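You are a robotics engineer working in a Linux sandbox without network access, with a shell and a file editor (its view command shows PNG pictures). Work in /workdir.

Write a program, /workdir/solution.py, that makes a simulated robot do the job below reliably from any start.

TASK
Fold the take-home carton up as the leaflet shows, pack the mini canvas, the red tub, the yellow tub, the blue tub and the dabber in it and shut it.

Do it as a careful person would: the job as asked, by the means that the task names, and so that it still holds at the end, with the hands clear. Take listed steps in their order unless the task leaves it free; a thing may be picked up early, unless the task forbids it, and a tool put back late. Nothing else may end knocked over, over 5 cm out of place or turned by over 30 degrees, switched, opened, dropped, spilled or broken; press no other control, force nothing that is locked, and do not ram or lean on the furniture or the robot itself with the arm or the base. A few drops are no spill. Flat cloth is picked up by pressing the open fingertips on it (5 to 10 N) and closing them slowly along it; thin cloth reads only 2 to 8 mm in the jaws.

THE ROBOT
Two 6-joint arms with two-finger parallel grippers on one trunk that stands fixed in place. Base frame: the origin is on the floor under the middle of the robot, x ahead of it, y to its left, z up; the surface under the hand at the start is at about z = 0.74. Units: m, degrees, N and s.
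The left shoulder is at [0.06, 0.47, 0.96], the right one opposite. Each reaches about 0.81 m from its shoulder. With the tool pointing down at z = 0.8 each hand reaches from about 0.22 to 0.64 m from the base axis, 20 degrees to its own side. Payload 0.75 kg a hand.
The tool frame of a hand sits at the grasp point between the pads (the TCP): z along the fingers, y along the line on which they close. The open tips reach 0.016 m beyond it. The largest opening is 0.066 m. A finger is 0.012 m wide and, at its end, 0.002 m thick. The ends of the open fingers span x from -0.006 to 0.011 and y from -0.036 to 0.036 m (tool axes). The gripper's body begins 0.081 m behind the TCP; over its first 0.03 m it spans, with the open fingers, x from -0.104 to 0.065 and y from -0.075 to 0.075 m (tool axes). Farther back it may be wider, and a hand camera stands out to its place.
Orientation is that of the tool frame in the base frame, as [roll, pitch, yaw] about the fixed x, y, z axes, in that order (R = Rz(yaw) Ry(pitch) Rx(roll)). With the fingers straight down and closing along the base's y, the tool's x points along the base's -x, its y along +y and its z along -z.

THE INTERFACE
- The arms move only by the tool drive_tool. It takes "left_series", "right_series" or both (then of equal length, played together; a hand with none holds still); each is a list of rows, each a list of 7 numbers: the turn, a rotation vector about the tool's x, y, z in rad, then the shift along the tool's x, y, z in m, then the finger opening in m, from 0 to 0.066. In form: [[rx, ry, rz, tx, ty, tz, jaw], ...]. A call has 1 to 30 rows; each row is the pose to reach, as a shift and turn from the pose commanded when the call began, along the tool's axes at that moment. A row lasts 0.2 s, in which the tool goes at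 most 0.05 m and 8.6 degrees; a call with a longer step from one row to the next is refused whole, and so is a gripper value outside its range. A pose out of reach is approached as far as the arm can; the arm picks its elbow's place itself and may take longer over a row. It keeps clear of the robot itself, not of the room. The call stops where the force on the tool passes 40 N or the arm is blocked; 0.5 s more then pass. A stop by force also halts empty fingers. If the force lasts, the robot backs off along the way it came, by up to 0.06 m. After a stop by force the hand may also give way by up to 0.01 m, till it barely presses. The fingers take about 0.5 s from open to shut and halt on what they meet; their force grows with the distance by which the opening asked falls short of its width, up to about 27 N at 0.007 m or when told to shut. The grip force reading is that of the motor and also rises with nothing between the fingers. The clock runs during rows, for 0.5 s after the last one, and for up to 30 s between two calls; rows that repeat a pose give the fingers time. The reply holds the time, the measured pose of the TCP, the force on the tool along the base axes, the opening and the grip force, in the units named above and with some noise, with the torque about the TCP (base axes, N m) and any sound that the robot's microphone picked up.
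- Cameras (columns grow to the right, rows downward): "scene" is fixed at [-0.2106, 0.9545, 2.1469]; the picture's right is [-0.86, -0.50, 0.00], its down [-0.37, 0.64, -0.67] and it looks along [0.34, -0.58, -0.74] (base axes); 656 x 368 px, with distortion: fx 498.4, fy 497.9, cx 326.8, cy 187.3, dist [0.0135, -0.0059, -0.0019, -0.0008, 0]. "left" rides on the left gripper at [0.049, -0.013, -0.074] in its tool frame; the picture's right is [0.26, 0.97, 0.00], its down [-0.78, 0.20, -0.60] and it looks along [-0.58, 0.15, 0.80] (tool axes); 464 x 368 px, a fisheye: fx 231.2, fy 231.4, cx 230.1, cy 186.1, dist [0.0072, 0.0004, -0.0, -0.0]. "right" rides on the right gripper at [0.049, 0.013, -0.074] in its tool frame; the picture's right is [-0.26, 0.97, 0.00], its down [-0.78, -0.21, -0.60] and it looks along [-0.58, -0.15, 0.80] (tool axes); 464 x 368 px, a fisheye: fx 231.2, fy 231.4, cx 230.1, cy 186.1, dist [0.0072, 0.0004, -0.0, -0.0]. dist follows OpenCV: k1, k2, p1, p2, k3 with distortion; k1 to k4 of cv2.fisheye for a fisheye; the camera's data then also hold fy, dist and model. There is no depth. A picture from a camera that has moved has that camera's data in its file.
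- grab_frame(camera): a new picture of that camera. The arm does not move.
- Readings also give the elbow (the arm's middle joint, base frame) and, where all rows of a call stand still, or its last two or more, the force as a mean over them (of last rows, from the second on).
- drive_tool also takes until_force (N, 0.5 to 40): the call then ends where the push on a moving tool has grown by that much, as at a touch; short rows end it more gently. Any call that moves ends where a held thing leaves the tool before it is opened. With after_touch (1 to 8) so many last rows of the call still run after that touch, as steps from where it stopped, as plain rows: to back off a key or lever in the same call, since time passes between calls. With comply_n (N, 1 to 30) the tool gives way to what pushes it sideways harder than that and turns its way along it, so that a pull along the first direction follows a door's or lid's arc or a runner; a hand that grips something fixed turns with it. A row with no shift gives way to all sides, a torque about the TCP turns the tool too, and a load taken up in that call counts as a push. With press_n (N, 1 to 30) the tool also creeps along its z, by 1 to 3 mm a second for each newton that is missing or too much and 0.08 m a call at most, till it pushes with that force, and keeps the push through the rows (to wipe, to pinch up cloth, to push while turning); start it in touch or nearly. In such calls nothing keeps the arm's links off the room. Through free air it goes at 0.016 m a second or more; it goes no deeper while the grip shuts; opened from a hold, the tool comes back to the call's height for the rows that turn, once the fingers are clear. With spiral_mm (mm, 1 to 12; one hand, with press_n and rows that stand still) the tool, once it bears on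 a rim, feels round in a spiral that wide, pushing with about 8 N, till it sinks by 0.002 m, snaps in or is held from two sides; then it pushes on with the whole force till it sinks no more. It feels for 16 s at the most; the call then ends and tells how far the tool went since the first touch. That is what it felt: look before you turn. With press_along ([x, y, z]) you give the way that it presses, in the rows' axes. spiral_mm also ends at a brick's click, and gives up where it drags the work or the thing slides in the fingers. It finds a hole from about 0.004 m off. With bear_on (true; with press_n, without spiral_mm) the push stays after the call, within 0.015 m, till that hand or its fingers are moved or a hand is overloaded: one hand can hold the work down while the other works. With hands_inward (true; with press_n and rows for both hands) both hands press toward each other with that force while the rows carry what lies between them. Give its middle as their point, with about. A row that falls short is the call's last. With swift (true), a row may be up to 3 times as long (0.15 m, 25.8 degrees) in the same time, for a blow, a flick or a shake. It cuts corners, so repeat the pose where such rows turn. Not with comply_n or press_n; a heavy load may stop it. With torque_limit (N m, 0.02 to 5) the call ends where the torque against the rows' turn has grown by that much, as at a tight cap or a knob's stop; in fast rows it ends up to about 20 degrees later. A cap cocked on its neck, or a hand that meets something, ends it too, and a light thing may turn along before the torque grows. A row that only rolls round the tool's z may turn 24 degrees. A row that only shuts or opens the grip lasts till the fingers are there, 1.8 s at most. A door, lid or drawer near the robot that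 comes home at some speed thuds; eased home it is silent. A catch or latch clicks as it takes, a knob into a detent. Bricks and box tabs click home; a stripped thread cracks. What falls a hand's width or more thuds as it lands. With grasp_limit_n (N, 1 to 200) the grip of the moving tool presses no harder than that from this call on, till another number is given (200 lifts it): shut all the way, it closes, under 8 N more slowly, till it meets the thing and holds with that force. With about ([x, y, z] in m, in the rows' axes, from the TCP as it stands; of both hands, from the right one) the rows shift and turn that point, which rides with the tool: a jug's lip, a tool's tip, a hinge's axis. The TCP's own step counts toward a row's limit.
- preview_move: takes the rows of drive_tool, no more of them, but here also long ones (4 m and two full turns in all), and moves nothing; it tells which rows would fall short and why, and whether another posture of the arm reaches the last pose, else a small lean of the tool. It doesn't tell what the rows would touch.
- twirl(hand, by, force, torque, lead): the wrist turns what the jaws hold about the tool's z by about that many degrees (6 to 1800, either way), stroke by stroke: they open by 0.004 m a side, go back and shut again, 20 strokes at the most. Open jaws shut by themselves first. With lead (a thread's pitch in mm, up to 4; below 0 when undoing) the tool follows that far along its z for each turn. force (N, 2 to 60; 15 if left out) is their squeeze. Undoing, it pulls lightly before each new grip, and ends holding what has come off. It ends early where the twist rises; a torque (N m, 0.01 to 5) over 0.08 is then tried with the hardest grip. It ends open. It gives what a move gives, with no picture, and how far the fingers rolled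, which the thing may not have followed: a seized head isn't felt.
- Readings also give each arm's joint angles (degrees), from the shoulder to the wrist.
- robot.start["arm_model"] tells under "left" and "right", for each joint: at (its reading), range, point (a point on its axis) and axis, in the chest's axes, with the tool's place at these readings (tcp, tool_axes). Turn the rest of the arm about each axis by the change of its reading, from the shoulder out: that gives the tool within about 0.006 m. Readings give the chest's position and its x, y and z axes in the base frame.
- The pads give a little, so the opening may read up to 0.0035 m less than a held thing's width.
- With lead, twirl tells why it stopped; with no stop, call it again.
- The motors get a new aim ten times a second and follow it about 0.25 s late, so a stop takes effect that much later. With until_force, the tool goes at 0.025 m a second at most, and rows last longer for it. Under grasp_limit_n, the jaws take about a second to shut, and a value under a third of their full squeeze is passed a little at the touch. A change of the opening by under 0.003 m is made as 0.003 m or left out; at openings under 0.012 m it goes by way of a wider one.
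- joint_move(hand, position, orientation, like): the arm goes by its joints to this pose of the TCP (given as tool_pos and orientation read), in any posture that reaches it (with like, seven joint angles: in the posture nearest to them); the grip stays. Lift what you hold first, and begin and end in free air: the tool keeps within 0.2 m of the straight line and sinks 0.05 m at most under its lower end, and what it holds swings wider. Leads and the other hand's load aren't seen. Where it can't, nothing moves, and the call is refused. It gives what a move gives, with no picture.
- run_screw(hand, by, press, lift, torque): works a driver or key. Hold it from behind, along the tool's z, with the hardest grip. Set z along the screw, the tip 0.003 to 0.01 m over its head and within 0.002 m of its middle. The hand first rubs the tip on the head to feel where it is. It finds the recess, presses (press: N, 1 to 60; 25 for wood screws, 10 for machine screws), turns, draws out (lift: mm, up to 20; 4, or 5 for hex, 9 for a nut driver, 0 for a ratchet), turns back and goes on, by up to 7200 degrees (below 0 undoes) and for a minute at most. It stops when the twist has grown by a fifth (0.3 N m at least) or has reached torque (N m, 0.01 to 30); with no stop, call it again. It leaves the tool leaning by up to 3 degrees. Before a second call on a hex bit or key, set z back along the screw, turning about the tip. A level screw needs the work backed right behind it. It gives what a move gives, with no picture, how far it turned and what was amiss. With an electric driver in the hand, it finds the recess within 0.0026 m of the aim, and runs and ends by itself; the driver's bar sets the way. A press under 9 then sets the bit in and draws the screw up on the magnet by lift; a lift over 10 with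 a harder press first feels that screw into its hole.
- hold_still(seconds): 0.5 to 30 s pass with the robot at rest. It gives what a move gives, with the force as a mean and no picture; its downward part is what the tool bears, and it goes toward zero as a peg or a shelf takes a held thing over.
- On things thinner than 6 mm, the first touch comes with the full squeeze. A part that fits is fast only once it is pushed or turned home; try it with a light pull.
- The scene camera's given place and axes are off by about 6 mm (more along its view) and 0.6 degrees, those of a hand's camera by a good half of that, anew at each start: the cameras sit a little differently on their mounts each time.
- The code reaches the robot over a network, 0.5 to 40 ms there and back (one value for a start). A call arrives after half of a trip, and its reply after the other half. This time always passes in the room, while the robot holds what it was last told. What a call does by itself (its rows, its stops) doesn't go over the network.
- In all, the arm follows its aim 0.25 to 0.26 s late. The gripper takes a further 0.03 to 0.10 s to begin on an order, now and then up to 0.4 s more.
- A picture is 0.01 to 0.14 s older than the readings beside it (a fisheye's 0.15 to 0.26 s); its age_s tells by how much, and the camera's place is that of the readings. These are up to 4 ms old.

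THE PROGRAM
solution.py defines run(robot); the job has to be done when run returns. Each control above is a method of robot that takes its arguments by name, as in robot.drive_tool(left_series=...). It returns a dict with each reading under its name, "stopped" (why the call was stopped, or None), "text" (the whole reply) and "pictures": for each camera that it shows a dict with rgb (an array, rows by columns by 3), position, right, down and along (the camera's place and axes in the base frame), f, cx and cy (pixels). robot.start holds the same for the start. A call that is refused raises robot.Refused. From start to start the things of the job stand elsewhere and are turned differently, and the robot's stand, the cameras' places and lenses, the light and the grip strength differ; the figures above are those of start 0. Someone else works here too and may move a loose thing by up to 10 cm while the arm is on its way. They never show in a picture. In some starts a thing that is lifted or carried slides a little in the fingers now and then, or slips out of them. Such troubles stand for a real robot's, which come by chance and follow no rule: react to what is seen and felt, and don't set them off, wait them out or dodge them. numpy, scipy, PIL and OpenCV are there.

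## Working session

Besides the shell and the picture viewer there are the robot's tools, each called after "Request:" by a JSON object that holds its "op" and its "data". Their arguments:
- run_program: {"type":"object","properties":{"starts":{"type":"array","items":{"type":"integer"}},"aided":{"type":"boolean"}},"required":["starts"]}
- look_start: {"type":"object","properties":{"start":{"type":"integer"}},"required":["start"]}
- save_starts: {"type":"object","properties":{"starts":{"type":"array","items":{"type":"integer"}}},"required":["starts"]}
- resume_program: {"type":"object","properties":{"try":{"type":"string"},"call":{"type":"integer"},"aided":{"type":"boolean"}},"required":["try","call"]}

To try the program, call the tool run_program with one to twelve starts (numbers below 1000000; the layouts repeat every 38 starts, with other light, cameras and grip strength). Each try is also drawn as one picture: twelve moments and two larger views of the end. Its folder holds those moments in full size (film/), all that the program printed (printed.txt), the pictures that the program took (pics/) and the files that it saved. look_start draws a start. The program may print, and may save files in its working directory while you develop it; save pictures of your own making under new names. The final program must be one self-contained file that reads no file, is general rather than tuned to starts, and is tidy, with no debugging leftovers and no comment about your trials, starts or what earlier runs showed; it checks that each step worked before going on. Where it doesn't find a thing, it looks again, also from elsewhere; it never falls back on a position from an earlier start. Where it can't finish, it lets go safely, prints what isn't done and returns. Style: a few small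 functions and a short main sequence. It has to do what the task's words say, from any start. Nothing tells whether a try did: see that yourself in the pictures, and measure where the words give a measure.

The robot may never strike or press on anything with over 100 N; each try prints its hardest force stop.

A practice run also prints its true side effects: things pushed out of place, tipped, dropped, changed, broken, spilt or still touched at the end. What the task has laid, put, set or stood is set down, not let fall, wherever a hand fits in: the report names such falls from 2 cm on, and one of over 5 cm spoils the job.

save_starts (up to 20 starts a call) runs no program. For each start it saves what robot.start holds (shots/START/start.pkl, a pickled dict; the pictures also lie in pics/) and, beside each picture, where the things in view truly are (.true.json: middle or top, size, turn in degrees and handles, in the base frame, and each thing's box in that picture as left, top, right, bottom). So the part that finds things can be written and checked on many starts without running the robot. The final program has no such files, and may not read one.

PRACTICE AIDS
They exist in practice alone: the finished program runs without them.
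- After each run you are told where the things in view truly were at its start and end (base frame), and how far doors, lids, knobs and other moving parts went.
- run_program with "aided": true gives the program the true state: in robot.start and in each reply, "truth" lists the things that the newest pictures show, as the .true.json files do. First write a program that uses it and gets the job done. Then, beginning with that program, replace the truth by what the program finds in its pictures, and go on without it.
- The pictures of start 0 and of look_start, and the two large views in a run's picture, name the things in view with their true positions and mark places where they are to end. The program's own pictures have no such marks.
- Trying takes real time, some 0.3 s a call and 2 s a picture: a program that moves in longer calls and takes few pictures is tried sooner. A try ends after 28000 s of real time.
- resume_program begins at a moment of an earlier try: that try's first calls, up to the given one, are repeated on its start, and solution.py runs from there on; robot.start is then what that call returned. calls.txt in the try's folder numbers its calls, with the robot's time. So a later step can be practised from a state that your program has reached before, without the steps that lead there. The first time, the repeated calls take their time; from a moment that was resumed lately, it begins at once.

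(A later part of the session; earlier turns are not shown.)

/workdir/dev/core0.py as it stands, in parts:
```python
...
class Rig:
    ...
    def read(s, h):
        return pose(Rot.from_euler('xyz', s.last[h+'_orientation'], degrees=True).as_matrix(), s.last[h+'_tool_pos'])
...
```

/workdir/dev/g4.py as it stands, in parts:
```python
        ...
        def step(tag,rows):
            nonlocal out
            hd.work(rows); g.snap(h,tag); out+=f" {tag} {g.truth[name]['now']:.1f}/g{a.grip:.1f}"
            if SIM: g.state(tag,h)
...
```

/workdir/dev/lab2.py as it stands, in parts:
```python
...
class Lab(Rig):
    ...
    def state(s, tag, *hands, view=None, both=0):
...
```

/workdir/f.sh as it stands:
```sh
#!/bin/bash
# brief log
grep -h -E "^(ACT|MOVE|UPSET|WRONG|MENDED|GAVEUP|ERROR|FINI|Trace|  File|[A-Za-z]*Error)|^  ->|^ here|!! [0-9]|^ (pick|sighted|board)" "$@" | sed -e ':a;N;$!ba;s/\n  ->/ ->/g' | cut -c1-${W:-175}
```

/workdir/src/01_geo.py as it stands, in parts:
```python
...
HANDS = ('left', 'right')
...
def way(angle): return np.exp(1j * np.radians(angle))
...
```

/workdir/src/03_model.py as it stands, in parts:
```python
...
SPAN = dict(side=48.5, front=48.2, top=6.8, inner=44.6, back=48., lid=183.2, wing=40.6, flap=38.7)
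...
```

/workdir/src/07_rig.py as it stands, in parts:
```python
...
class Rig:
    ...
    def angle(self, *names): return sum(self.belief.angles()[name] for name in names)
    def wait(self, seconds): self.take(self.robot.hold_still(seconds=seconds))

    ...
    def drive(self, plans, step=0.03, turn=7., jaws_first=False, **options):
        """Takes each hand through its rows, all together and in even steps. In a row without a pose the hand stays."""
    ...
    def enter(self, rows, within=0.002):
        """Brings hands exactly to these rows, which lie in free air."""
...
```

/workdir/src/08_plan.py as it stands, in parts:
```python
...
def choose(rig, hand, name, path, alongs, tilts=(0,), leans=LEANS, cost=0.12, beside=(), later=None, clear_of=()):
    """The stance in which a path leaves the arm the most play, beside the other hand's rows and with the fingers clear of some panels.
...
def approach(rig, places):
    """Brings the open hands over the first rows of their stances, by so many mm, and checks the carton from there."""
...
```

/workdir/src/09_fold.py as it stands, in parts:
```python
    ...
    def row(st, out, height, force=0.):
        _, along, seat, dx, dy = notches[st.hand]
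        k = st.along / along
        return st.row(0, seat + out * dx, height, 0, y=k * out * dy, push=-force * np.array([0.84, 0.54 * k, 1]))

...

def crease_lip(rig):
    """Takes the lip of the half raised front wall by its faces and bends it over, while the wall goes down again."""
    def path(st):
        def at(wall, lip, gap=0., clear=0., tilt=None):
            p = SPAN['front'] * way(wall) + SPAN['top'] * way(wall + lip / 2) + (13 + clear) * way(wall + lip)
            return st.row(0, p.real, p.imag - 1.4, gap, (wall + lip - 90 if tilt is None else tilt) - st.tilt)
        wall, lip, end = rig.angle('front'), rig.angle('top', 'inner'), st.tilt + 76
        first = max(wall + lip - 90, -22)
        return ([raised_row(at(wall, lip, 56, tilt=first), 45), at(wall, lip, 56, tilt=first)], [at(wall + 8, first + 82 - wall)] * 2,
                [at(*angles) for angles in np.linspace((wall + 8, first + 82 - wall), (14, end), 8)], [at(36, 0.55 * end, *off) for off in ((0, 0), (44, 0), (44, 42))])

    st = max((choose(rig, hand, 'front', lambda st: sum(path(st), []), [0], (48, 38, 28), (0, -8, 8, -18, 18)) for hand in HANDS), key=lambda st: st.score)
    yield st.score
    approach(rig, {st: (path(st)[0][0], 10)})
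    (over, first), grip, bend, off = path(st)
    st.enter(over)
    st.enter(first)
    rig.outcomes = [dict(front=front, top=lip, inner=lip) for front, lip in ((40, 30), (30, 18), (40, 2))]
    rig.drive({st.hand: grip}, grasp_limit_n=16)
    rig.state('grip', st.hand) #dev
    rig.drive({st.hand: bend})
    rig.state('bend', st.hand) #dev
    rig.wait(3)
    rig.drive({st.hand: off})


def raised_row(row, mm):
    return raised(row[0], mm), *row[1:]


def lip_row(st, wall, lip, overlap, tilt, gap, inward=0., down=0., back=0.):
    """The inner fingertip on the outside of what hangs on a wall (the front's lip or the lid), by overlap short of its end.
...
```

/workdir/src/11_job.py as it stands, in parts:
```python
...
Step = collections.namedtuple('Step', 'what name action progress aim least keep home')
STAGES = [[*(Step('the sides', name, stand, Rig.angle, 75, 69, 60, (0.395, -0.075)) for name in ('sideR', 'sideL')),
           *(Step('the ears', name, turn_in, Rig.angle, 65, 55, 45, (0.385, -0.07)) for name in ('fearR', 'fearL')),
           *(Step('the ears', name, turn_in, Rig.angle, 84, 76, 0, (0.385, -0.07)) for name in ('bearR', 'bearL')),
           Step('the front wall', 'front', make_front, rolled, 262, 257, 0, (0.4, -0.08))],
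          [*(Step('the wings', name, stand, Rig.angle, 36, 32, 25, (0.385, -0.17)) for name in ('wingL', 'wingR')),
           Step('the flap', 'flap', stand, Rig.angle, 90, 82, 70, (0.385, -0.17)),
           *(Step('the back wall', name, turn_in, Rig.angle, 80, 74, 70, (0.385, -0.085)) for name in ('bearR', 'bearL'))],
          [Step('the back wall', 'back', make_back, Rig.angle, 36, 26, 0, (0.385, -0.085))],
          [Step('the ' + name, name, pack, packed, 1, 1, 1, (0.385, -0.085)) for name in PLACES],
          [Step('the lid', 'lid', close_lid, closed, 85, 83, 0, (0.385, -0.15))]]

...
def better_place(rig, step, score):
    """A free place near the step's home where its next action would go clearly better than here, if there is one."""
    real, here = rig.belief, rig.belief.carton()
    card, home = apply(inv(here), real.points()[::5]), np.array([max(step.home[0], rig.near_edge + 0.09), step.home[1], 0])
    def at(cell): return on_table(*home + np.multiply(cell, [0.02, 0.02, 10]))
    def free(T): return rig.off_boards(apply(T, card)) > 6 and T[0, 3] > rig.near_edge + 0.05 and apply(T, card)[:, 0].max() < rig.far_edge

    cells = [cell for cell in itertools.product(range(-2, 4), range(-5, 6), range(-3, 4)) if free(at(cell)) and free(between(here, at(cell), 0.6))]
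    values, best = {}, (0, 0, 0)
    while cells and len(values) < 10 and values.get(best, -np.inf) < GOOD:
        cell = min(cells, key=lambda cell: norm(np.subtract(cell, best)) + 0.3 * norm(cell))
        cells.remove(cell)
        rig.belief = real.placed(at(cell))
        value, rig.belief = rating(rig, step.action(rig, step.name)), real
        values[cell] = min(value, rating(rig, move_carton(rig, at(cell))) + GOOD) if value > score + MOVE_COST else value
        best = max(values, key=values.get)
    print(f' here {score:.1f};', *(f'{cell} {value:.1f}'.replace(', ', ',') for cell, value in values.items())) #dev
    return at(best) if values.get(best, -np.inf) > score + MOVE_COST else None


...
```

```bash
cd /workdir; time GREP='^SC|Error' W=220 python3 sim/batch.py t_score "C=(.385,-.085,0),edge=.26" "fold=TRAY(wingL=52,wingR=52,flap=98,back=48,lid=14),opts=dict(log=0,yaws=(30,40,50,60,75,90),at=[(.38,-.08),(.38,-.03),(.38,.02),(.42,-.06),(.42,0)],acts=[('lid','tuck_wings(g)')])" "fold=TRAY(wingL=52,wingR=52,flap=98,back=48,lid=14),opts=dict(log=0,yaws=(-30,-40,-50,-60,-75,-90),at=[(.35,-.08),(.38,-.03),(.38,-.08),(.38,-.14),(.42,-.1)],acts=[('lid','tuck_wings(g)')])"  "fold=TRAY(wingL=87,wingR=87,flap=98,back=88,lid=68),opts=dict(log=0,yaws=(-60,-45,-30,30,45,60),at=[(.38,-.14),(.38,-.08),(.38,-.03),(.42,-.06),(.42,0)],acts=[('lid','shut(g)')])"
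```

```text
--0 fold=TRAY(wingL=52,wingR=52,flap=98,back=48,lid=14),opts=dict(log=0,yaws=(30,40,50,60,75,90),at=[(.38,-.08),(.38,-.03),(.38,.02),(.42,-.06),(.42,0)],acts=[('lid','tuck_wings(g)')]): t=3 at [ 0.385 -0.085] 0 peak 17 front=90 top=90 inner=90 back=44 lid=12 flap=98 sideL=90 fearL=90 bearL=89 wingL=52 sideR=90 fearR=90 bearR=89 wingR=52
   SC lid tuck_wings(g)
   SC   30   0.9 l0/-42/-29,r0/8/-29          |   7.3 l0/-42/-29,r0/8/-29          |   9.5 l0/-30/-29,r0/0/-29          | -35.2 l0/-42/-29,r0/18/-29         |   4.1 l0/-42/-29,r0/8/-29         
   SC   40   8.8 l0/-42/-29,r0/18/-29         |  10.7 l0/-30/-29,r0/18/-29         |  10.8 l0/-30/-29,r0/8/-29          |   4.5 l0/-42/-29,r0/30/-29         |   8.7 l0/-42/-29,r0/18/-29        
   SC   50   9.6 l0/-30/-29,r0/-30/-29        |   9.6 l0/-30/-29,r0/-30/-29        |  10.7 l0/-18/-29,r0/18/-29         |   7.0 l0/-30/-29,r0/30/-29         |  12.5 l0/-30/-29,r0/30/-29        
   SC   60  11.8 l0/-18/-29,r0/30/-29         |  12.3 l0/-18/-29,r0/30/-29         |  12.2 l0/-18/-29,r0/30/-29         |   6.8 l0/-18/-29,r0/30/-29         |  12.7 l0/-18/-29,r0/30/-29        
   SC   75  10.8 l0/-8/-29,r0/0/-29           |  10.9 l0/-8/-29,r0/0/-29           |  10.9 l0/-8/-29,r0/0/-29           |  10.9 l0/-8/-29,r0/0/-29           |  10.9 l0/-8/-29,r0/0/-29          
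   SC   90  12.1 l0/-8/-29,r0/8/-29           |  10.9 l0/0/-29,r0/0/-29            |  10.9 l0/0/-29,r0/0/-29            |  12.9 l0/-8/-29,r0/8/-29           |  12.4 l0/-8/-29,r0/8/-29          
--1 fold=TRAY(wingL=52,wingR=52,flap=98,back=48,lid=14),opts=dict(log=0,yaws=(-30,-40,-50,-60,-75,-90),at=[(.35,-.08),(.38,-.03),(.38,-.08),(.38,-.14),(.42,-.1)],acts=[('lid','tuck_wings(g)')]): t=3 at [ 0.385 -0.085] 0 peak 17 front=90 top=90 inner=90 back=44 lid=12 flap=98 sideL=90 fearL=90 bearL=89 wingL=52 sideR=90 fearR=90 bearR=89 wingR=52
   SC lid tuck_wings(g)
   SC   -30  -0.0 l0/0/-29,r0/42/-29           | -75.4 l0/42/-29,r0/42/-29          | -42.1 l0/42/-29,r0/42/-29          |   0.6 l0/42/-29,r0/42/-29          | -71.2 l0/8/-29,r0/42/-29          
   SC   -40   0.3 l0/0/-29,r0/42/-29           | -38.5 l0/30/-29,r0/42/-29          |   2.2 l0/30/-29,r0/42/-29          |   7.1 l0/42/-29,r0/42/-29          | -37.6 l0/8/-29,r0/42/-29          
   SC   -50   4.1 l0/42/-29,r0/30/-29          |   3.0 l0/30/-29,r0/42/-29          |   7.2 l0/30/-29,r0/42/-29          |   7.3 l0/30/-29,r0/30/-29          |   3.3 l0/30/-29,r0/42/-29         
   SC   -60   8.2 l0/30/-29,r0/30/-29          |   2.3 l0/30/-29,r0/30/-29          |   8.2 l0/30/-29,r0/30/-29          |   8.1 l0/18/-29,r0/30/-29          |   7.2 l0/18/-29,r0/42/-29         
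   SC   -75  10.2 l0/8/-29,r0/8/-29            |   3.7 l0/8/-29,r0/18/-29           |   6.4 l0/8/-29,r0/18/-29           |   8.6 l0/-18/-29,r0/18/-29         |   1.4 l0/-30/-29,r0/30/-29        
   SC   -90   3.5 l0/-8/-29,r0/-8/-29          |   4.8 l0/-8/-29,r0/0/-29           |   0.1 l0/-30/-29,r0/0/-29          |   6.6 l0/-42/-29,r0/-8/-29         |   4.2 l0/-42/-29,r0/8/-29         
--2 fold=TRAY(wingL=87,wingR=87,flap=98,back=88,lid=68),opts=dict(log=0,yaws=(-60,-45,-30,30,45,60),at=[(.38,-.14),(.38,-.08),(.38,-.03),(.42,-.06),(.42,0)],acts=[('lid','shut(g)')]): t=2 at [ 0.385 -0.085] 0 peak 16 front=90 top=90 inner=90 back=90 lid=78 flap=98 sideL=90 fearL=90 bearL=90 wingL=87 sideR=90 fearR=90 bearR=90 wingR=87
   SC lid shut(g)
   SC   -60   0.2 r0/-8/0,l0/-30/0             |   0.0 r0/-8/0,l0/-30/0             |   1.2 r0/-18/0,l0/-18/0            |   6.0 r0/0/0,l0/-30/0              |  12.0 r0/0/0,l0/-18/0             
   SC   -45   3.4 r0/-18/0,l0/-30/0            |  11.1 r0/-18/0,l0/-18/0            |   9.5 r0/8/0,l0/-8/0               |   8.4 r0/-18/0,l0/-18/0            |   7.4 r0/8/0,l0/-18/0             
   SC   -30   6.2 r0/0/0,l0/-30/0              |  12.2 r0/-8/0,l0/-18/0             |  11.9 r0/-18/0,l0/-8/0             |  12.2 r0/-8/0,l0/-18/0             |  12.0 r0/-18/0,l0/-8/0            
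   SC   30 -28.8 r0/0/0,l0/0/0                |  14.2 r0/0/0,l0/0/0                |  14.2 r0/0/0,l0/0/0                |  13.7 r0/0/0,l0/0/0                |  13.3 r0/8/0,l0/0/0               
   SC   45 -17.8 r0/0/0,l0/18/0               |  14.1 r0/0/0,l0/0/0                |  13.2 r0/8/0,l0/0/0                |  12.0 r0/18/0,l0/0/0               |   9.5 r0/18/0,l0/0/0              
   SC   60   2.9 r0/18/0,l0/30/0              |  12.0 r0/18/0,l0/8/0               |   7.2 r0/18/0,l0/0/0               |   0.7 r0/18/0,l0/8/0               | -39.9 r0/18/0,l0/0/0              
real	0m12.756s
user	0m24.125s
sys	0m0.530s
```

```bash
cd /workdir; python3 - <<'E'
import re
s=open('src/11_job.py').read()
s=s.replace("(0.395, -0.075))","(0.39, -0.115, 10))").replace("(0.385, -0.07))","(0.385, -0.07, 0))").replace("(0.4, -0.08))","(0.4, -0.08, 0))")
s=s.replace("(0.385, -0.17))","(0.385, -0.15, 0))").replace("(0.385, -0.085))","(0.385, -0.085, 0))").replace("(0.385, -0.15))","(0.39, -0.02, 40))")
s=s.replace("np.array([max(step.home[0], rig.near_edge + 0.09), step.home[1], 0])","np.array([max(step.home[0], rig.near_edge + 0.09), *step.home[1:]])")
open('src/11_job.py','w').write(s)
E
time python3 sim/go.py - "**layout(8),off=1,mu_f=.7,mu_c=.45,opts=dict(log=0,nopack=1)" > scratch/o.txt; W=200 ./f.sh scratch/o.txt
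```

```text
 board 0.55 [0.412 0.41 ] 162 edge 0.266
 board 0.54 [ 0.548 -0.358] 0 edge 0.266
ACT sideR start_flap 5.0 -> 26 t=21 [ 0.376 -0.054] -5 sideR=16(16)
ACT sideR scoop 3.4 -> 46 t=41 [ 0.376 -0.056] -5 sideR=49(49)
ACT sideR lay 7.1 -> 64 t=61 [ 0.377 -0.056] -5 sideR=74(74)
ACT sideR lay 7.4 -> 83 t=79 [ 0.378 -0.057] -5
 here -0.9; (-1,0,0) -2.1 (-1,0,1) 1.7 (-1,1,1) 1.8 (-1,1,0) -2.1 (0,1,1) -24.6 (0,1,0) 5.3
MOVE carry [ 0.39  -0.095] 10 -> 93 t=91 [ 0.391 -0.09 ] 7
ACT sideL start_flap 6.1 -> 113 t=108 [ 0.397 -0.092] 8 sideL=13(13)
ACT sideL scoop 3.6 -> 133 t=128 [ 0.398 -0.093] 8 sideL=50(50)
ACT sideL lay 11.8 -> 151 t=147 [ 0.398 -0.094] 8 sideL=75(75)
ACT fearR fold_ear 8.0 -> 168 t=163 [ 0.398 -0.095] 7 fearR=91(91)
ACT fearL fold_ear 8.5 -> 186 t=179 [ 0.401 -0.094] 8 fearL=91(91)
ACT bearR fold_ear 5.4 -> 205 t=198 [ 0.401 -0.093] 8 bearR=96(96)
 here -0.6; (0,0,0) -0.2 (-1,0,0) -1.3 (0,-1,0) -0.2 (0,0,-1) 6.3
MOVE carry [ 0.385 -0.07 ] -10 -> 215 t=210 [ 0.386 -0.069] -9
 here -0.2; (0,0,0) -0.0 (-1,0,0) -0.1 (0,-1,0) -0.0 (-1,-1,0) -0.1 (0,-1,-1) -0.3 (0,-1,1) 0.0 (0,0,1) 0.0 (-1,-1,1) -4.6 (1,-1,1) 0.2 (1,-1,0) 0.0
ACT bearL fold_ear -0.2
UPSET 219 the holding hand has landed on an edge -> 226 t=221 [ 0.387 -0.07 ] -9
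ACT bearL fold_ear 5.7 -> 244 t=239 [ 0.386 -0.069] -9 bearL=96(96)
ACT front start_flap 12.1 -> 263 t=256 [ 0.386 -0.07 ] -10
ACT front start_flap 11.8 -> 282 t=274 [ 0.387 -0.07 ] -9 front=10(10) inner=5(0)
ACT front scoop 12.6 -> 302 t=293 [ 0.387 -0.069] -9 front=45(44)
ACT front crease_lip 11.4 -> 313 t=309 [ 0.39  -0.082] -10 top=14(23) inner=10(0)
ACT front crease_lip 11.6
MENDED top 23 29 37.2 -> 324 t=324 [ 0.393 -0.093] -11 top=29(37) inner=8(0)
 here -1.1; (0,0,0) -1.1 (-1,0,0) -1.1 (0,-1,0) -1.1 (0,0,-1) -1.1 (0,0,1) -1.1 (-1,0,1) -1.1 (0,-1,1) -1.1 (0,1,1) -1.1 (0,1,0) -1.1 (-1,1,1) -1.1
ACT front roll_front -1.1
   !! 340 force
UPSET 340 force -> 347 t=346 [ 0.396 -0.092] -11 top=37(41) inner=18(16)
 here -1.6; (0,0,0) -1.5 (-1,0,0) -1.6 (0,-1,0) -1.5 (0,0,-1) -1.6 (0,0,1) -1.5 (-1,0,1) -1.5 (0,-1,1) -1.5 (0,1,1) -1.5 (0,1,0) -1.5 (-1,1,1) -1.5
ACT front roll_front -1.6
UPSET 363 force -> 370 t=368 [ 0.399 -0.082] -11
 here -1.9; (0,0,0) -1.9 (-1,0,0) -1.9 (0,-1,0) -1.9 (0,0,-1) -1.9 (-1,0,-1) -1.9 (0,-1,-1) -1.9 (0,1,-1) -1.9 (0,1,0) -1.9 (-1,1,-1) -1.9 (1,1,-1) -1.8
ACT front roll_front -1.9
UPSET 386 force -> 393 t=391 [ 0.401 -0.071] -11
 here -1.2; (0,0,0) -1.2 (-1,0,0) -1.2 (0,-1,0) -1.2 (0,0,-1) -1.2 (0,0,1) -1.1 (-1,0,1) -1.2 (0,-1,1) -1.1 (0,1,1) -1.1 (0,1,0) -1.1 (-1,1,1) -1.1
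ACT front roll_front -1.2
UPSET 408 force -> 415 t=411 [ 0.405 -0.07 ] -11
 here -2.1; (0,0,0) -2.0 (-1,0,0) -2.0 (0,-1,0) -2.0 (0,0,-1) -2.1 (0,0,1) -2.0 (-1,0,1) -2.0 (0,-1,1) -2.0 (0,1,1) -1.9 (0,1,0) -2.0 (-1,1,1) -2.0
ACT front roll_front -2.1 -> 446 t=440 [ 0.406 -0.069] -12 top=50(45) inner=36(43)
ACT front roll_front 2.8
   !! 472 heard: click, click -> 480 t=473 [ 0.407 -0.068] -11 front=92(90) top=94(90) inner=87(90) sideL=90(90) sideR=90(90) fearR=96(90)
 here -46.9; (0,0,0) 5.5
MOVE carry [ 0.385 -0.15 ] 0 -> 489 t=484 [ 0.385 -0.152] 0 top=90(90) fearR=90(90)
ACT wingL start_flap 6.6 -> 508 t=501 [ 0.386 -0.15 ] 0 wingL=30(30)
ACT wingL scoop 1.5 -> 529 t=519 [ 0.388 -0.149] 1 wingL=41(43)
ACT wingR start_flap 7.2 -> 549 t=538 [ 0.388 -0.147] 0 wingR=16(16)
ACT wingR scoop 9.3 -> 570 t=557 [ 0.387 -0.145] 0 wingR=48(48)
ACT flap start_flap 10.5 -> 588 t=573 [ 0.386 -0.144] 0 flap=15(14)
ACT flap scoop 6.1 -> 608 t=592 [ 0.385 -0.144] 0 flap=47(48)
ACT flap lay 2.6 -> 627 t=612 [ 0.386 -0.146] 0 flap=93(95)
ACT back lift_lid 11.2 -> 643 t=629 [ 0.386 -0.145] 0 back=5(5)
ACT back lift_lid 11.1 -> 659 t=645 [ 0.387 -0.146] 0
ACT back raise_back 7.3 -> 675 t=667 [ 0.387 -0.146] 0 back=43(42) lid=8(10)
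 here -90.3; (0,0,0) 10.3
MOVE carry [ 0.39 -0.02] 40 -> 685 t=678 [ 0.392 -0.021] 39
ACT lid tuck_wings 9.3 -> 699 t=694 [ 0.396 -0.001] 54 front=87(90) lid=50(51) wingL=59(58) wingR=53(57)
ACT lid tuck_wings 12.3
WRONG 713 {'lid': -22, 'bearL': -77, 'bearR': -76, 'wingR': -23} -> 713 t=710 [0.408 0.004] 62 front=92(90) back=68(55) lid=60(82) flap=97(95) bearL=95(172) wingL=76(94) bearR=96(172) wingR=71(94)
ACT lid tuck_wings 13.4
WRONG 716 {'lid': -20, 'bearL': -77, 'bearR': -76, 'wingR': -22}
WRONG 716 {'bearL': -77, 'bearR': -76, 'wingR': -23}
WRONG 728 {'bearL': -77, 'bearR': -76, 'mm': 22} -> 728 t=725 [0.415 0.009] 61 back=93(77) lid=76(94) bearL=95(172) wingL=87(103) bearR=96(172) wingR=85(103)
 here -40.9; (0,0,0) 13.0
MOVE carry [ 0.39 -0.02] 40
WRONG 730 {'bearL': -77, 'bearR': -76, 'mm': 21}
UPSET 738 the carton does not look as expected
WRONG 745 {'bearL': -77, 'bearR': -76} -> 745 t=742 [ 0.429 -0.008] 60 back=90(80) lid=78(90) bearL=95(172) wingL=87(103) bearR=96(172) wingR=85(103)
 here -39.8; (0,0,0) 13.3
MOVE carry [ 0.39 -0.02] 40
WRONG 747 {'bearL': -77, 'bearR': -76}
UPSET 755 the carton does not look as expected
WRONG 762 {'bearL': -77, 'bearR': -76} -> 762 t=758 [0.423 0.012] 59 back=87(79) lid=80(90) bearL=95(172) wingL=87(102) bearR=96(172) wingR=85(102)
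GAVEUP the hands have no way to get at the lid
real	4m32.560s
user	5m31.156s
sys	0m5.491s
```

```bash
cd /workdir; sed -n 120,258p sim/sim.py | cut -c1-260
```

```text
    def tick(s):
        """0.02 s"""
        s.queue.append({h:np.r_[s.mj(h,s.q[h]),s.jaw[h]/2-(.004 if s.jaw[h]<=0 else 0)] for h in HANDS})
        if len(s.queue)>7:
            c=s.queue.pop(0)
            for h in HANDS:
                u=s.ua[h]; s.d.ctrl[u:u+7]=c[h]; s.m.actuator_forcerange[u+6]=[-2*s.limit[h]-.1,54]
                s.d.qfrc_applied[s.va[h]+1]=s.P['sag']
        for k in range(2): s.crease(); mujoco.mj_step(s.m,s.d,5)
        s.n=getattr(s,'n',0)+1
        if s.n%5==0:
            for (a,b),F in s.contacts().items():
                if ':' in a and ('finger' not in a or ':' in b or b=='platform'): s.hits[a,b]=max(s.hits.get((a,b),0),round(float(np.linalg.norm(F)),1))
            if s.watch: s.watch(s)
    def wait(s,t):
        for _ in range(round(t/.02)): s.tick()
    def truth(s):
        C=s.body('base'); out=[dict(name='take-home carton',centre=apply(C,[0,0,.0014]).round(3).tolist(),yaw=round(float(np.degrees(np.arctan2(C[1,0],C[0,0])))),tilt=round(float(np.degrees(np.arccos(min(1,C[2,2]))))))]
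        out+=[dict(name=n,centre=s.body(n)[:3,3].round(3).tolist(),yaw=round(float(np.degrees(np.arctan2(*s.body(n)[1::-1,0]))))) for n in s.P['items'] or {}]
        return out+[dict(name='take-home carton '+NAME[n],now=round(float(a),1)) for n,a in s.ang().items()]
    def reply(s,stopped,text=''):
        r=dict(stopped=stopped,text=text,clock=round(s.d.time,2),pictures={},truth=s.truth())
        if getattr(s,'click',False): r['text']+='\nheard: click, click'; s.click=False
        for h in HANDS:
            q=s.joints(h); T=K.chain(h,q)[0]; w=s.wrench(h); a=s.qa[h]; qq=q*([-1,1,1,-1,1,-1] if h=='left' else 1)
            r.update({h+'_tool_pos':T[:3,3].round(4).tolist(),h+'_orientation':Rot.from_matrix(T[:3,:3]).as_euler('xyz',degrees=True).round(1).tolist(),h+'_wrist_force':w[:3].round(1).tolist(),h+'_ft_torque':w[3:].round(2).tolist(),
              h+'_finger_gap':round(max(0,s.d.qpos[a+6]+s.d.qpos[a+7]),4),h+'_grasp_force':round(max(0,-s.d.actuator_force[s.ua[h]+6]/2),1),h+'_joint angles':np.insert(qq,2,0).round(1).tolist()})
        return r
    def ik(s,h,T):
        q,L=K.solve(h,T,s.q[h]); bad=(q<LIM[:,0])|(q>LIM[:,1])
        if L>.604: return None,'too far'
        if bad.any(): return None,f'joint {bad.argmax()} at its end {q.round(0)}'
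        if abs(q-s.q[h]).max()>25: return None,f'posture {s.q[h].round(0)} {q.round(0)}'
        return q,''
    def drive_tool(s,left_series=None,right_series=None,until_force=None,grasp_limit_n=None,swift=False,**kw):
        assert not kw,kw
        ser={h:np.array(x) for h,x in(('left',left_series),('right',right_series)) if x is not None}; n=len(next(iter(ser.values())))
        if not 1<=n<=30 or any(len(x)!=n for x in ser.values()): raise Refused('rows')
        path={h:[s.cmd[h]]+[s.cmd[h]@pose(Rot.from_rotvec(r[:3]).as_matrix(),r[3:6]) for r in x] for h,x in ser.items()}
        k=3 if swift else 1
        for h,P in path.items():
            if (ser[h][:,6]<0).any() or (ser[h][:,6]>.066).any(): raise Refused('jaw')
            for a,b in zip(P,P[1:]):
                D=inv(a)@b; rv=np.degrees(Rot.from_matrix(D[:3,:3]).as_rotvec())
                if np.linalg.norm(D[:3,3])>.05*k or np.linalg.norm(rv)>(24 if np.linalg.norm(rv[:2])<.01 else 8.6*k): raise Refused(f'long step {D[:3,3]} {rv}')
            if grasp_limit_n: s.limit[h]=min(27.,grasp_limit_n)
        F0={h:s.wrench(h)[:3] for h in ser}; stopped=None; text=''
        for i in range(n):
            D={h:inv(P[i])@P[i+1] for h,P in path.items()}; steps=10
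            if until_force: steps=max(10,int(max(np.linalg.norm(x[:3,3]) for x in D.values())/.025/.02))
            j0=dict(s.jaw); rv={h:Rot.from_matrix(x[:3,:3]).as_rotvec() for h,x in D.items()}
            for t in np.arange(1,steps+1)/steps:
                for h in ser:
                    T=path[h][i]@pose(Rot.from_rotvec(rv[h]*t).as_matrix(),D[h][:3,3]*t); q,why=s.ik(h,T)
                    if q is None:
                        text=text or f'{h} hand out of reach: row {i+1} {why}'
                        q=s.q[h]+np.clip(np.clip(K.solve(h,T,s.q[h])[0],LIM[:,0],LIM[:,1])-s.q[h],-3,3)
                    s.q[h]=q; s.cmd[h]=T; s.jaw[h]=ser[h][i,6]
                s.tick()
                if s.n%2==0:
                    for h in ser:
                        F=s.wrench(h)[:3]; d=path[h][i+1][:3,3]-path[h][i][:3,3]; s.peak=max(s.peak,np.linalg.norm(F))
                        if np.linalg.norm(F)>40 and np.linalg.norm(F)>np.linalg.norm(F0[h]): stopped='force'
                        if until_force and np.linalg.norm(d)>1e-6 and -(F-F0[h])@d/np.linalg.norm(d)>until_force: stopped='touch'
                if stopped: break
            if stopped: break
            if all(np.allclose(x,np.eye(4),atol=1e-7) for x in D.values()) and any(j0[h]!=s.jaw[h] for h in ser): s.wait(.4)
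        if stopped:
            for h in ser: s.q[h]=s.joints(h); s.cmd[h]=K.chain(h,s.q[h])[0]
        s.wait(.5); return s.reply(stopped,text)
    def joint_move(s,hand,position,orientation,like=None):
        T=pose(Rot.from_euler('xyz',orientation,degrees=True).as_matrix(),position); q=K.solve(hand,T)[0]; q0=s.q[hand].copy(); n=int(abs(q-q0).max())+10
        for t in np.arange(1,n+1)/n: s.q[hand]=q0+(q-q0)*t; s.tick()
        s.cmd[hand]=T; s.wait(.5); return s.reply(None)
    def hold_still(s,seconds): s.wait(seconds); return s.reply(None)
    def picture(s,h):
        if not hasattr(Sim,'PIC'):
            Sim.PIC=pickle.load(open('/workdir/shots/3/start.pkl','rb'))['pictures']; x,y=np.meshgrid(np.arange(464),np.arange(368))
            Sim.RAY={k:K.Cam(Sim.PIC[k]).ray(np.c_[x.ravel(),y.ravel()]) for k in HANDS}
        sg=1 if h=='left' else -1
        M=pose(Rot.from_matrix(np.array([[.26*sg,.97,0],[-.78,.205*sg,-.6],[-.58,.15*sg,.8]]).T).as_matrix(),[.049,-.013*sg,-.074])
        E=s.body(h)@M; rays=Sim.RAY[h]@E[:3,:3].T; gid,dist,nrm=s.cast(E[:3,3],rays,(h+':fisheye',h+':rail','platform'))
        im=s.m.geom_rgba[gid,:3].copy(); im[gid<0]=.6
        for i in np.unique(gid[gid>=0]):
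            n=s.m.geom(i).name; j=np.flatnonzero(gid==i)
            if ':' in n: im[j]=.17
            n=n.rstrip('.')
            if n in K.PANELS:
                F=s.body(n); p=apply(inv(F),E[:3,3]+rays[j]*dist[j,None]); im[j[abs(nrm[j]@F[:3,2])<.5]]=[.4,.3,.2]
                if n!='base':
                    _,hp,ax,_=K.PANELS[n]; im[j[abs((p-hp)@np.cross(ax,[0,0,1]))<.001]]*=.88
        im=(im*(.6+.38*abs(nrm@K.unit([.3,.2,.9])))[:,None]).reshape(368,464,3)*255
        im=(cv2.GaussianBlur(im,(0,0),.8)+s.rng.normal(size=im.shape)*2).clip(0,255).astype(np.uint8)
        E=K.chain(h,s.joints(h))[0]@M
        return dict(Sim.PIC[h],rgb=im,position=E[:3,3],right=E[:3,0],down=E[:3,1],along=E[:3,2])
    def grab_frame(s,camera): return dict(s.reply(None),pictures={camera:s.picture(camera)})
    def state(s):
        keep={k:copy.deepcopy(v) for k,v in s.__dict__.items() if k not in('m','d','watch','frames','start')}
        return keep,s.d.qpos.copy(),s.d.qvel.copy(),s.d.ctrl.copy(),s.d.time
    def restore(s,st):
        s.__dict__.update(copy.deepcopy(st[0])); s.d.qpos[:],s.d.qvel[:],s.d.ctrl[:],s.d.time=st[1:]; s.crease(); mujoco.mj_forward(s.m,s.d)
    def hulls(s):
        from scipy.spatial import ConvexHull
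        H=[]; ring=np.c_[np.cos(np.arange(12)*np.pi/6),np.sin(np.arange(12)*np.pi/6)]
        for i in range(s.m.ngeom):
            t,z=s.m.geom_type[i],s.m.geom_size[i]
            if t==7: k=s.m.geom_dataid[i]; v=s.m.mesh_vert[s.m.mesh_vertadr[k]:][:s.m.mesh_vertnum[k]]
            elif t==6: v=np.array([(a,b,c) for a in(-1,1) for b in(-1,1) for c in(-1,1)])*z
            else: v=np.array([(*(r*z[0]*k),e*(z[1]+(z[0]*l if t==3 else 0))) for r in ring for e in(-1,1) for k,l in(((1,0),(.6,.8)) if t==3 else((1,0),))])
            H.append(np.unique(ConvexHull(v).equations.round(6),axis=0))
        return H
    def cast(s,eye,rays,hide=('platform',)):
        if not hasattr(Sim,'H') or len(Sim.H)!=s.m.ngeom: Sim.H=s.hulls()
        n=len(rays); gid=np.full(n,-1); dist=np.full(n,9.); nrm=np.zeros((n,3))
        for i,E in enumerate(Sim.H):
            if any(k in s.m.geom(i).name for k in hide): continue
            c=s.d.geom_xpos[i]-eye; R=s.d.geom_xmat[i].reshape(3,3); b=rays@c
            j=np.flatnonzero(c@c-b*b<s.m.geom_rbound[i]**2); N=E[:,:3]@R.T
            den=rays[j]@N.T; den[den==0]=1e-12; t=(N@c-E[:,3])/den
            tin=np.where(den<0,t,-9); k=tin.argmax(1); tin=tin.max(1); ok=(tin<np.where(den>0,t,9).min(1))&(tin>0)&(tin<dist[j])
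            j=j[ok]; gid[j]=i; dist[j]=tin[ok]; nrm[j]=N[k[ok]]
        return gid,dist,nrm
    def view(s,az=200,el=30,at=(0,0,30),width=.5,size=(320,240),tag=''):
        C=s.body('base'); c=C[:3,3]+np.array(at)/1000; d=-rot([0,0,1],az)@rot([0,1,0],-el)@[1,0,0]
        r=K.unit(np.cross(d,[0,0,1])); dn=np.cross(d,r); W,H=size; D=1.2
        x,y=np.meshgrid(np.arange(W)-W/2,np.arange(H)-H/2); rays=d*D+(x[...,None]*r+y[...,None]*dn)*width/W
        rays=(rays/np.linalg.norm(rays,axis=-1,keepdims=True)).reshape(-1,3)
        gid,dist,nrm=s.cast(c-d*D,rays,('platform','upper'))
        im=(s.m.geom_rgba[gid,:3]*(.55+.3*abs(nrm@K.unit([.3,.5,.8]))+.25*abs(nrm@d))[:,None]).clip(0,1); im[gid<0]=.85
        im=im.reshape(H,W,3); G=gid.reshape(H,W); e=(G!=np.roll(G,1,0))|(G!=np.roll(G,1,1)); im[e]*=.55
        im=np.ascontiguousarray((im[...,::-1]*255).astype(np.uint8)); cv2.putText(im,tag,(3,12),0,.42,(0,0,200),1)
        s.frames.append(im); return im
    def sheet(s,cols=4,fn='/workdir/scratch/a.png'):
        ims=list(s.frames)
        while len(ims)%cols: ims.append(ims[0]*0)
        cv2.imwrite(fn,np.vstack([np.hstack(ims[i:i+cols]) for i in range(0,len(ims),cols)]))
if __name__=='__main__':
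    import time; t=time.time(); s=Sim(); print(time.time()-t, s.m.body_subtreemass[s.m.body('base').id]); t=time.time(); s.wait(2); print(time.time()-t)
    print(s.reply(None)); t=time.time(); s.view(width=.9); s.setfold({n:90 for n in s.names if n not in('lid',)}); s.view(az=-60,width=.9); print(time.time()-t); s.wait(1); print(s.ang(),s.touch()); s.view(az=-60); s.sheet(3)
```

```bash
cd /workdir; python3 sim/go.py - "C=(.39,-.08,0),edge=.26,off=1,mu_f=.7,mu_c=.45,fold={**PRE(),'front':45},cols=3,opts=dict(log=1,first='front',until=10,touch=1,view=dict(az=0,el=5,width=.4))" | cut -c1-220
```

```text
 see 3 lr 0.92 0.92x186 0.92x392 
== mark 3 front
ACT front crease_lip 13.6
 stances front r along 0 lean 0 tilt 48 side -1 score 13.6;
 see 5 r 0.80 0.80x222 
 #8 grip | r [-1 -134  57] e[-1 0 -0] F[1 1 -7] gap 2.5/16 | front=56 top=4 inner=4 sideL=88 fearL=86 bearL=85 sideR=89 fearR=87 bearR=85 | [0.391, -0.082, 0.741] 0 0
       r:p>inner[0,-12,-13] r:m>inner[0,12,13]
 #9 bend | r [13 -145  54] e[13 -10 25] F[-0 -5 19] gap 2.4/16 | front=76 top=54 fearL=88 fearR=88 | [0.409, -0.121, 0.741] -2 0
       r:p>top[-1,-6,-6] r:p>inner[-1,-3,10] r:m>inner[-2,12,-19]
 see 14 lr 0.87 0.90x75 0.87x253 top-11 inner+11
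  -> 14 t=17 [ 0.396 -0.091] -1 front=45(44) top=16(27) inner=11(-0) sideL=88(88) fearL=85(85) bearL=85(85) sideR=89(89) fearR=86(86) bearR=86(85)
== mark 14 end
wall 8.5 peak 20
```

View /workdir/scratch/a.png

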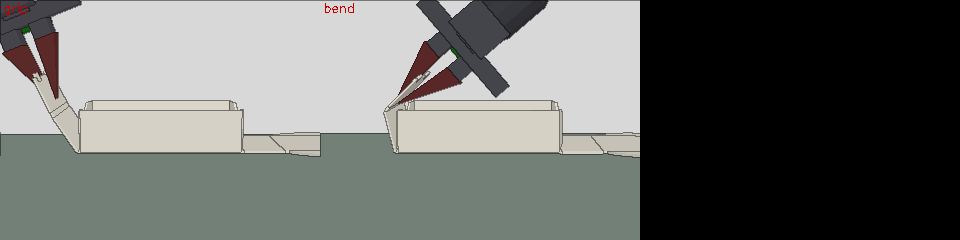

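```bash
cd /workdir; python3 - <<'E'
s=open('src/09_fold.py').read()
a=s.index('def crease_lip'); b=s.index('def raised_row')
s=s[:a]+'''def crease_lip(rig):
    """Takes the lip of the half raised front wall by its faces, pushes the wall down on the table by it and bends it over."""
    def path(st):
        def at(wall, lip, gap=0., clear=0., down=0., tilt=None):
            p = SPAN['front'] * way(wall) + SPAN['top'] * way(wall + min(lip / 2, 20)) + (15 + clear) * way(wall + lip)
            return st.row(0, p.real, p.imag - 1.4, gap, (wall + lip - 90 if tilt is None else tilt) - st.tilt, -down * Z)
        wall, lip, end = rig.angle('front'), rig.angle('top', 'inner'), st.tilt + 90
        first = max(wall + lip, 60)
        around = at(wall, lip, 56, tilt=first - 90)
        bend = [at(angle, first - angle, down=7) for angle in np.linspace(wall, 3, 5)] + [at(1, angle, down=8) for angle in np.linspace(first, end, 5)]
        return ([raised_row(around, 45), around], [at(wall, lip, tilt=first - 90)] * 2, bend,
                [at(8, 0.7 * end, down=4)] + [at(32, 0.52 * end, *off) for off in ((0, 0), (44, 0), (44, 42))])

    st = max((choose(rig, hand, 'front', lambda st: sum(path(st), []), [0], (30, 20), (0, -8, 8, -18, 18)) for hand in HANDS), key=lambda st: st.score)
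    yield st.score
    approach(rig, {st: (path(st)[0][0], 10)})
    (over, first), grip, bend, off = path(st)
    st.enter(over)
    st.enter(first)
    rig.outcomes = [dict(front=front, top=top, inner=inner) for front, top, inner in ((38, 5, 55), (38, 28, 28), (38, 50, 5), (40, 2, 2))]
    rig.drive({st.hand: grip}, grasp_limit_n=20)
    rig.state('grip', st.hand) #dev
    rig.drive({st.hand: bend[:5]})
    rig.state('down', st.hand) #dev
    rig.drive({st.hand: bend[5:]})
    rig.state('bend', st.hand) #dev
    rig.wait(3)
    rig.drive({st.hand: off})


'''+s[b:]
open('src/09_fold.py','w').write(s)
E
python3 sim/go.py - "C=(.39,-.08,0),edge=.26,off=1,mu_f=.7,mu_c=.45,fold={**PRE(),'front':45},cols=4,opts=dict(log=1,first='front',until=30,touch=1,view=dict(az=0,el=5,width=.36,at=(0,-70,40)))" | cut -c1-220
```

```text
 see 3 lr 0.92 0.92x186 0.92x392 
== mark 3 front
ACT front crease_lip 13.0
 stances front r along 0 lean -8 tilt 30 side -1 score 13.0;
 see 5 r 0.81 0.81x301 
 #8 grip | r [-5 -148  50] e[-0 -1 -0] F[0 -1 5] gap 2.5/20 | front=45 top=5 inner=5 sideL=88 fearL=85 bearL=85 sideR=89 fearR=86 bearR=85 | [0.393, -0.087, 0.741] -1 0
       r:p>inner[0,-19,-8] r:m>inner[0,19,7]
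 #9 down | r [-6 -161  18] e[-1 -2 -3] F[1 -0 10] gap 0.0/20 | front=27 top=15 inner=26 back=-7 lid=-5 | [0.394, -0.094, 0.761] -1 12
       r:p>top[0,27,-21] r:p>inner[-1,-50,10] r:m>top[0,17,-2] r:m>inner[0,4,6]
 #10 bend | r [-6 -142  14] e[-1 1 -4] F[-2 -1 10] gap 0.0/20 | top=19 inner=86 | [0.397, -0.077, 0.768] -1 16
       r:p>top[0,-3,-16] r:p>inner[1,-4,17] r:m>inner[-3,2,-5]
 see 15 lr 0.96 0.91x79 0.96x269 
  -> 15 t=18 [ 0.397 -0.088] -1 front=44(45) top=4(5) inner=47(46) sideL=88(88) fearL=85(85) bearL=86(85) sideR=89(89) fearR=86(86) bearR=85(85)
== mark 15 front
 here -0.1; (0,0,0) -0.1 (-1,0,0) -0.1 (0,-1,0) -0.1 (0,0,-1) -0.1 (0,0,1) -0.1 (-1,0,1) -0.1 (0,-1,1) -0.1 (0,1,1) -0.1 (0,1,0) -0.1 (-1,1,1) -0.1
ACT front roll_front -0.1
 stances front r along 0 lean 0 tilt 0 side -1 score -0.1; front l along 0 lean 0 tilt 30 side -1 score 9.0;
 see 18 rl 0.85 0.76x207 0.85x385 
 see 22 r 0.79 0.79x197 
 #24 over | r [-1 -106  75] e[-1 1 -1] F[-1 -2 5] gap 0.0/17 | hold 23 | front=63 top=8 inner=54 back=0 lid=-0 fearL=87 | [0.399, -0.088, 0.741] -1 0
       l:m>base[2,-3,-14] r:m>inner[0,1,0]
 #25 over | r [-1 -97 71] e[-0 4 10] F[-7 -9 14] gap 38.0/0 | hold 23 | front=78 top=6 inner=47 fearL=88 fearR=89 | [0.399, -0.088, 0.741] -1 0
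       l:m>base[2,-3,-14] r:m>top[2,4,-8]
 #26 over | r [0 -87 54] e[0 -2 -4] F[-6 -9 10] gap 47.5/1 | hold 22 | front=84 top=10 inner=58 | [0.399, -0.088, 0.741] -1 0
       l:m>base[2,-3,-14] r:p>inner[0,0,-2] r:m>front[0,4,-2]
 #27 over | r [-0 -87 45] e[0 -3 -5] F[0 0 -3] gap 38.7/1 | hold 21 | top=19 inner=79 | [0.399, -0.088, 0.741] -1 0
       l:m>base[2,-2,-14] r:p>inner[0,1,-4]
 #28 over | r [0 -89 42] e[0 -3 -4] F[-4 -5 11] gap 27.9/3 | hold 21 | top=23 inner=96 | [0.399, -0.088, 0.741] -1 0
       l:m>base[2,-2,-14] r:p>inner[1,-2,-5] r:m>front[-1,3,0]
 #29 over | r [1 -84 24] e[1 -1 1] F[-4 -6 12] gap 30.8/3 | hold 20 | front=89 top=47 | [0.399, -0.088, 0.741] -1 0
       l:m>base[2,-4,-17] r:p>inner[0,-2,-3] r:m>front[0,4,-3]
 #30 over | r [1 -84  5] e[1 -1 1] F[-3 -6 11] gap 31.8/7 | hold 20 | front=85 inner=94 | [0.399, -0.088, 0.741] -1 0
       l:m>base[2,-2,-13] r:p>inner[0,-5,0] r:m>front[0,9,-5] front>fearL[0,2,1] inner>fearL[-1,-3,-3] inner>fearR[0,-1,-1]
 #31 over | r [1 -84  5] e[1 -1 2] F[-2 -6 11] gap 31.8/7 | hold 20 | | [0.399, -0.088, 0.741] -1 0
       l:m>base[2,-2,-13] r:p>inner[0,-5,-1] r:m>front[0,9,-5] front>fearL[0,1,1] inner>fearL[-1,-4,-4] inner>fearR[0,-1,-1]
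 #32 pinch | r [1 -87  2] e[1 3 -1] F[6 6 -8] gap 25.8/27 | hold 19 | front=87 top=34 inner=117 | [0.399, -0.089, 0.741] -1 0
       l:m>base[1,-1,-14] r:p>base[-2,-10,-15] r:p>inner[-2,-18,14] r:m>front[2,25,1] inner>fearL[0,-9,-7] inner>fearR[0,-9,-7]
 #33 jaw 12.9 | r [1 -88  2] e[1 -1 -1] F[-3 -3 2] gap 24.6/27 | hold 19 | inner=119 | [0.399, -0.089, 0.741] -1 0
       l:m>base[1,-1,-13] r:p>base[0,-11,-15] r:p>inner[0,-16,14] r:m>front[-2,27,5] inner>fearL[0,-8,-7] inner>fearR[0,-8,-7]
 #34 jaw 9.8 | r [1 -93  2] e[1 -6 -1] F[-1 -2 1] gap 13.5/14 | hold 19 | front=90 top=47 inner=124 | [0.399, -0.089, 0.741] -1 0
       l:m>base[2,-3,-17] r:p>base[0,-8,-11] r:p>inner[0,-5,4] r:m>front[1,15,1] inner>fearL[0,-3,-2] inner>fearR[0,-3,-2]
 #35 jaw 6.7 | r [1 -96  2] e[1 -3 -1] F[5 4 -6] gap 8.4/6 | hold 19 | top=52 inner=127 | [0.399, -0.089, 0.741] -1 0
       l:m>base[1,-1,-14] r:p>base[0,-2,-4] r:p>inner[0,-4,2] r:m>front[0,7,0] front>fearL[0,1,0] front>fearR[0,1,0] inner>fearL[0,-3,-1] inner>fearR[0,-3,-1]
 #36 jaw 8.8 | r [1 -95  2] e[1 -2 -1] F[5 4 -6] gap 9.6/3 | hold 19 | inner=125 | [0.399, -0.089, 0.741] -1 0
       l:m>base[1,-1,-14] r:p>base[0,0,-1] r:p>inner[0,-4,0] r:m>front[0,3,0] inner>fearL[0,-2,0] inner>fearR[0,-2,0]
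 #37 jaw 5.6 | r [1 -96  2] e[1 -3 -1] F[4 3 -6] gap 7.9/9 | hold 19 | | [0.399, -0.089, 0.741] -1 0
       l:m>base[1,-1,-14] r:p>base[0,0,-2] r:p>inner[0,-9,1] r:m>front[0,9,0] front>fearL[0,2,0] front>fearR[0,2,0] inner>fearL[0,-6,0] inner>fearR[0,-6,0]
 #38 jaw 8.8 | r [1 -95  2] e[1 -2 -1] F[4 4 -6] gap 9.6/3 | hold 19 | | [0.399, -0.089, 0.741] -1 0
       l:m>base[1,-1,-14] r:p>inner[0,-4,0] r:m>front[0,3,0] inner>fearL[0,-2,0] inner>fearR[0,-2,0]
 #39 up | r [2 -96 88] e[2 -3 0] F[1 0 -7] gap 66.0/0 | hold 14 | front=46 top=24 inner=69 | [0.396, -0.099, 0.741] -2 0
       l:m>base[1,0,-16]
 see 40 r 0.88 0.88x157 front+34 top+64 inner+30
WRONG 40 {'front': 34, 'top': 64, 'inner': 30}
 see 50 lr 0.83 0.89x219 0.83x419 top+27 inner-26
WRONG 50 {'top': 27, 'inner': -26}
  -> 50 t=52 [ 0.397 -0.097] -2 top=51(24) inner=43(69)
== mark 50 end
wall 30.1 peak 23
```

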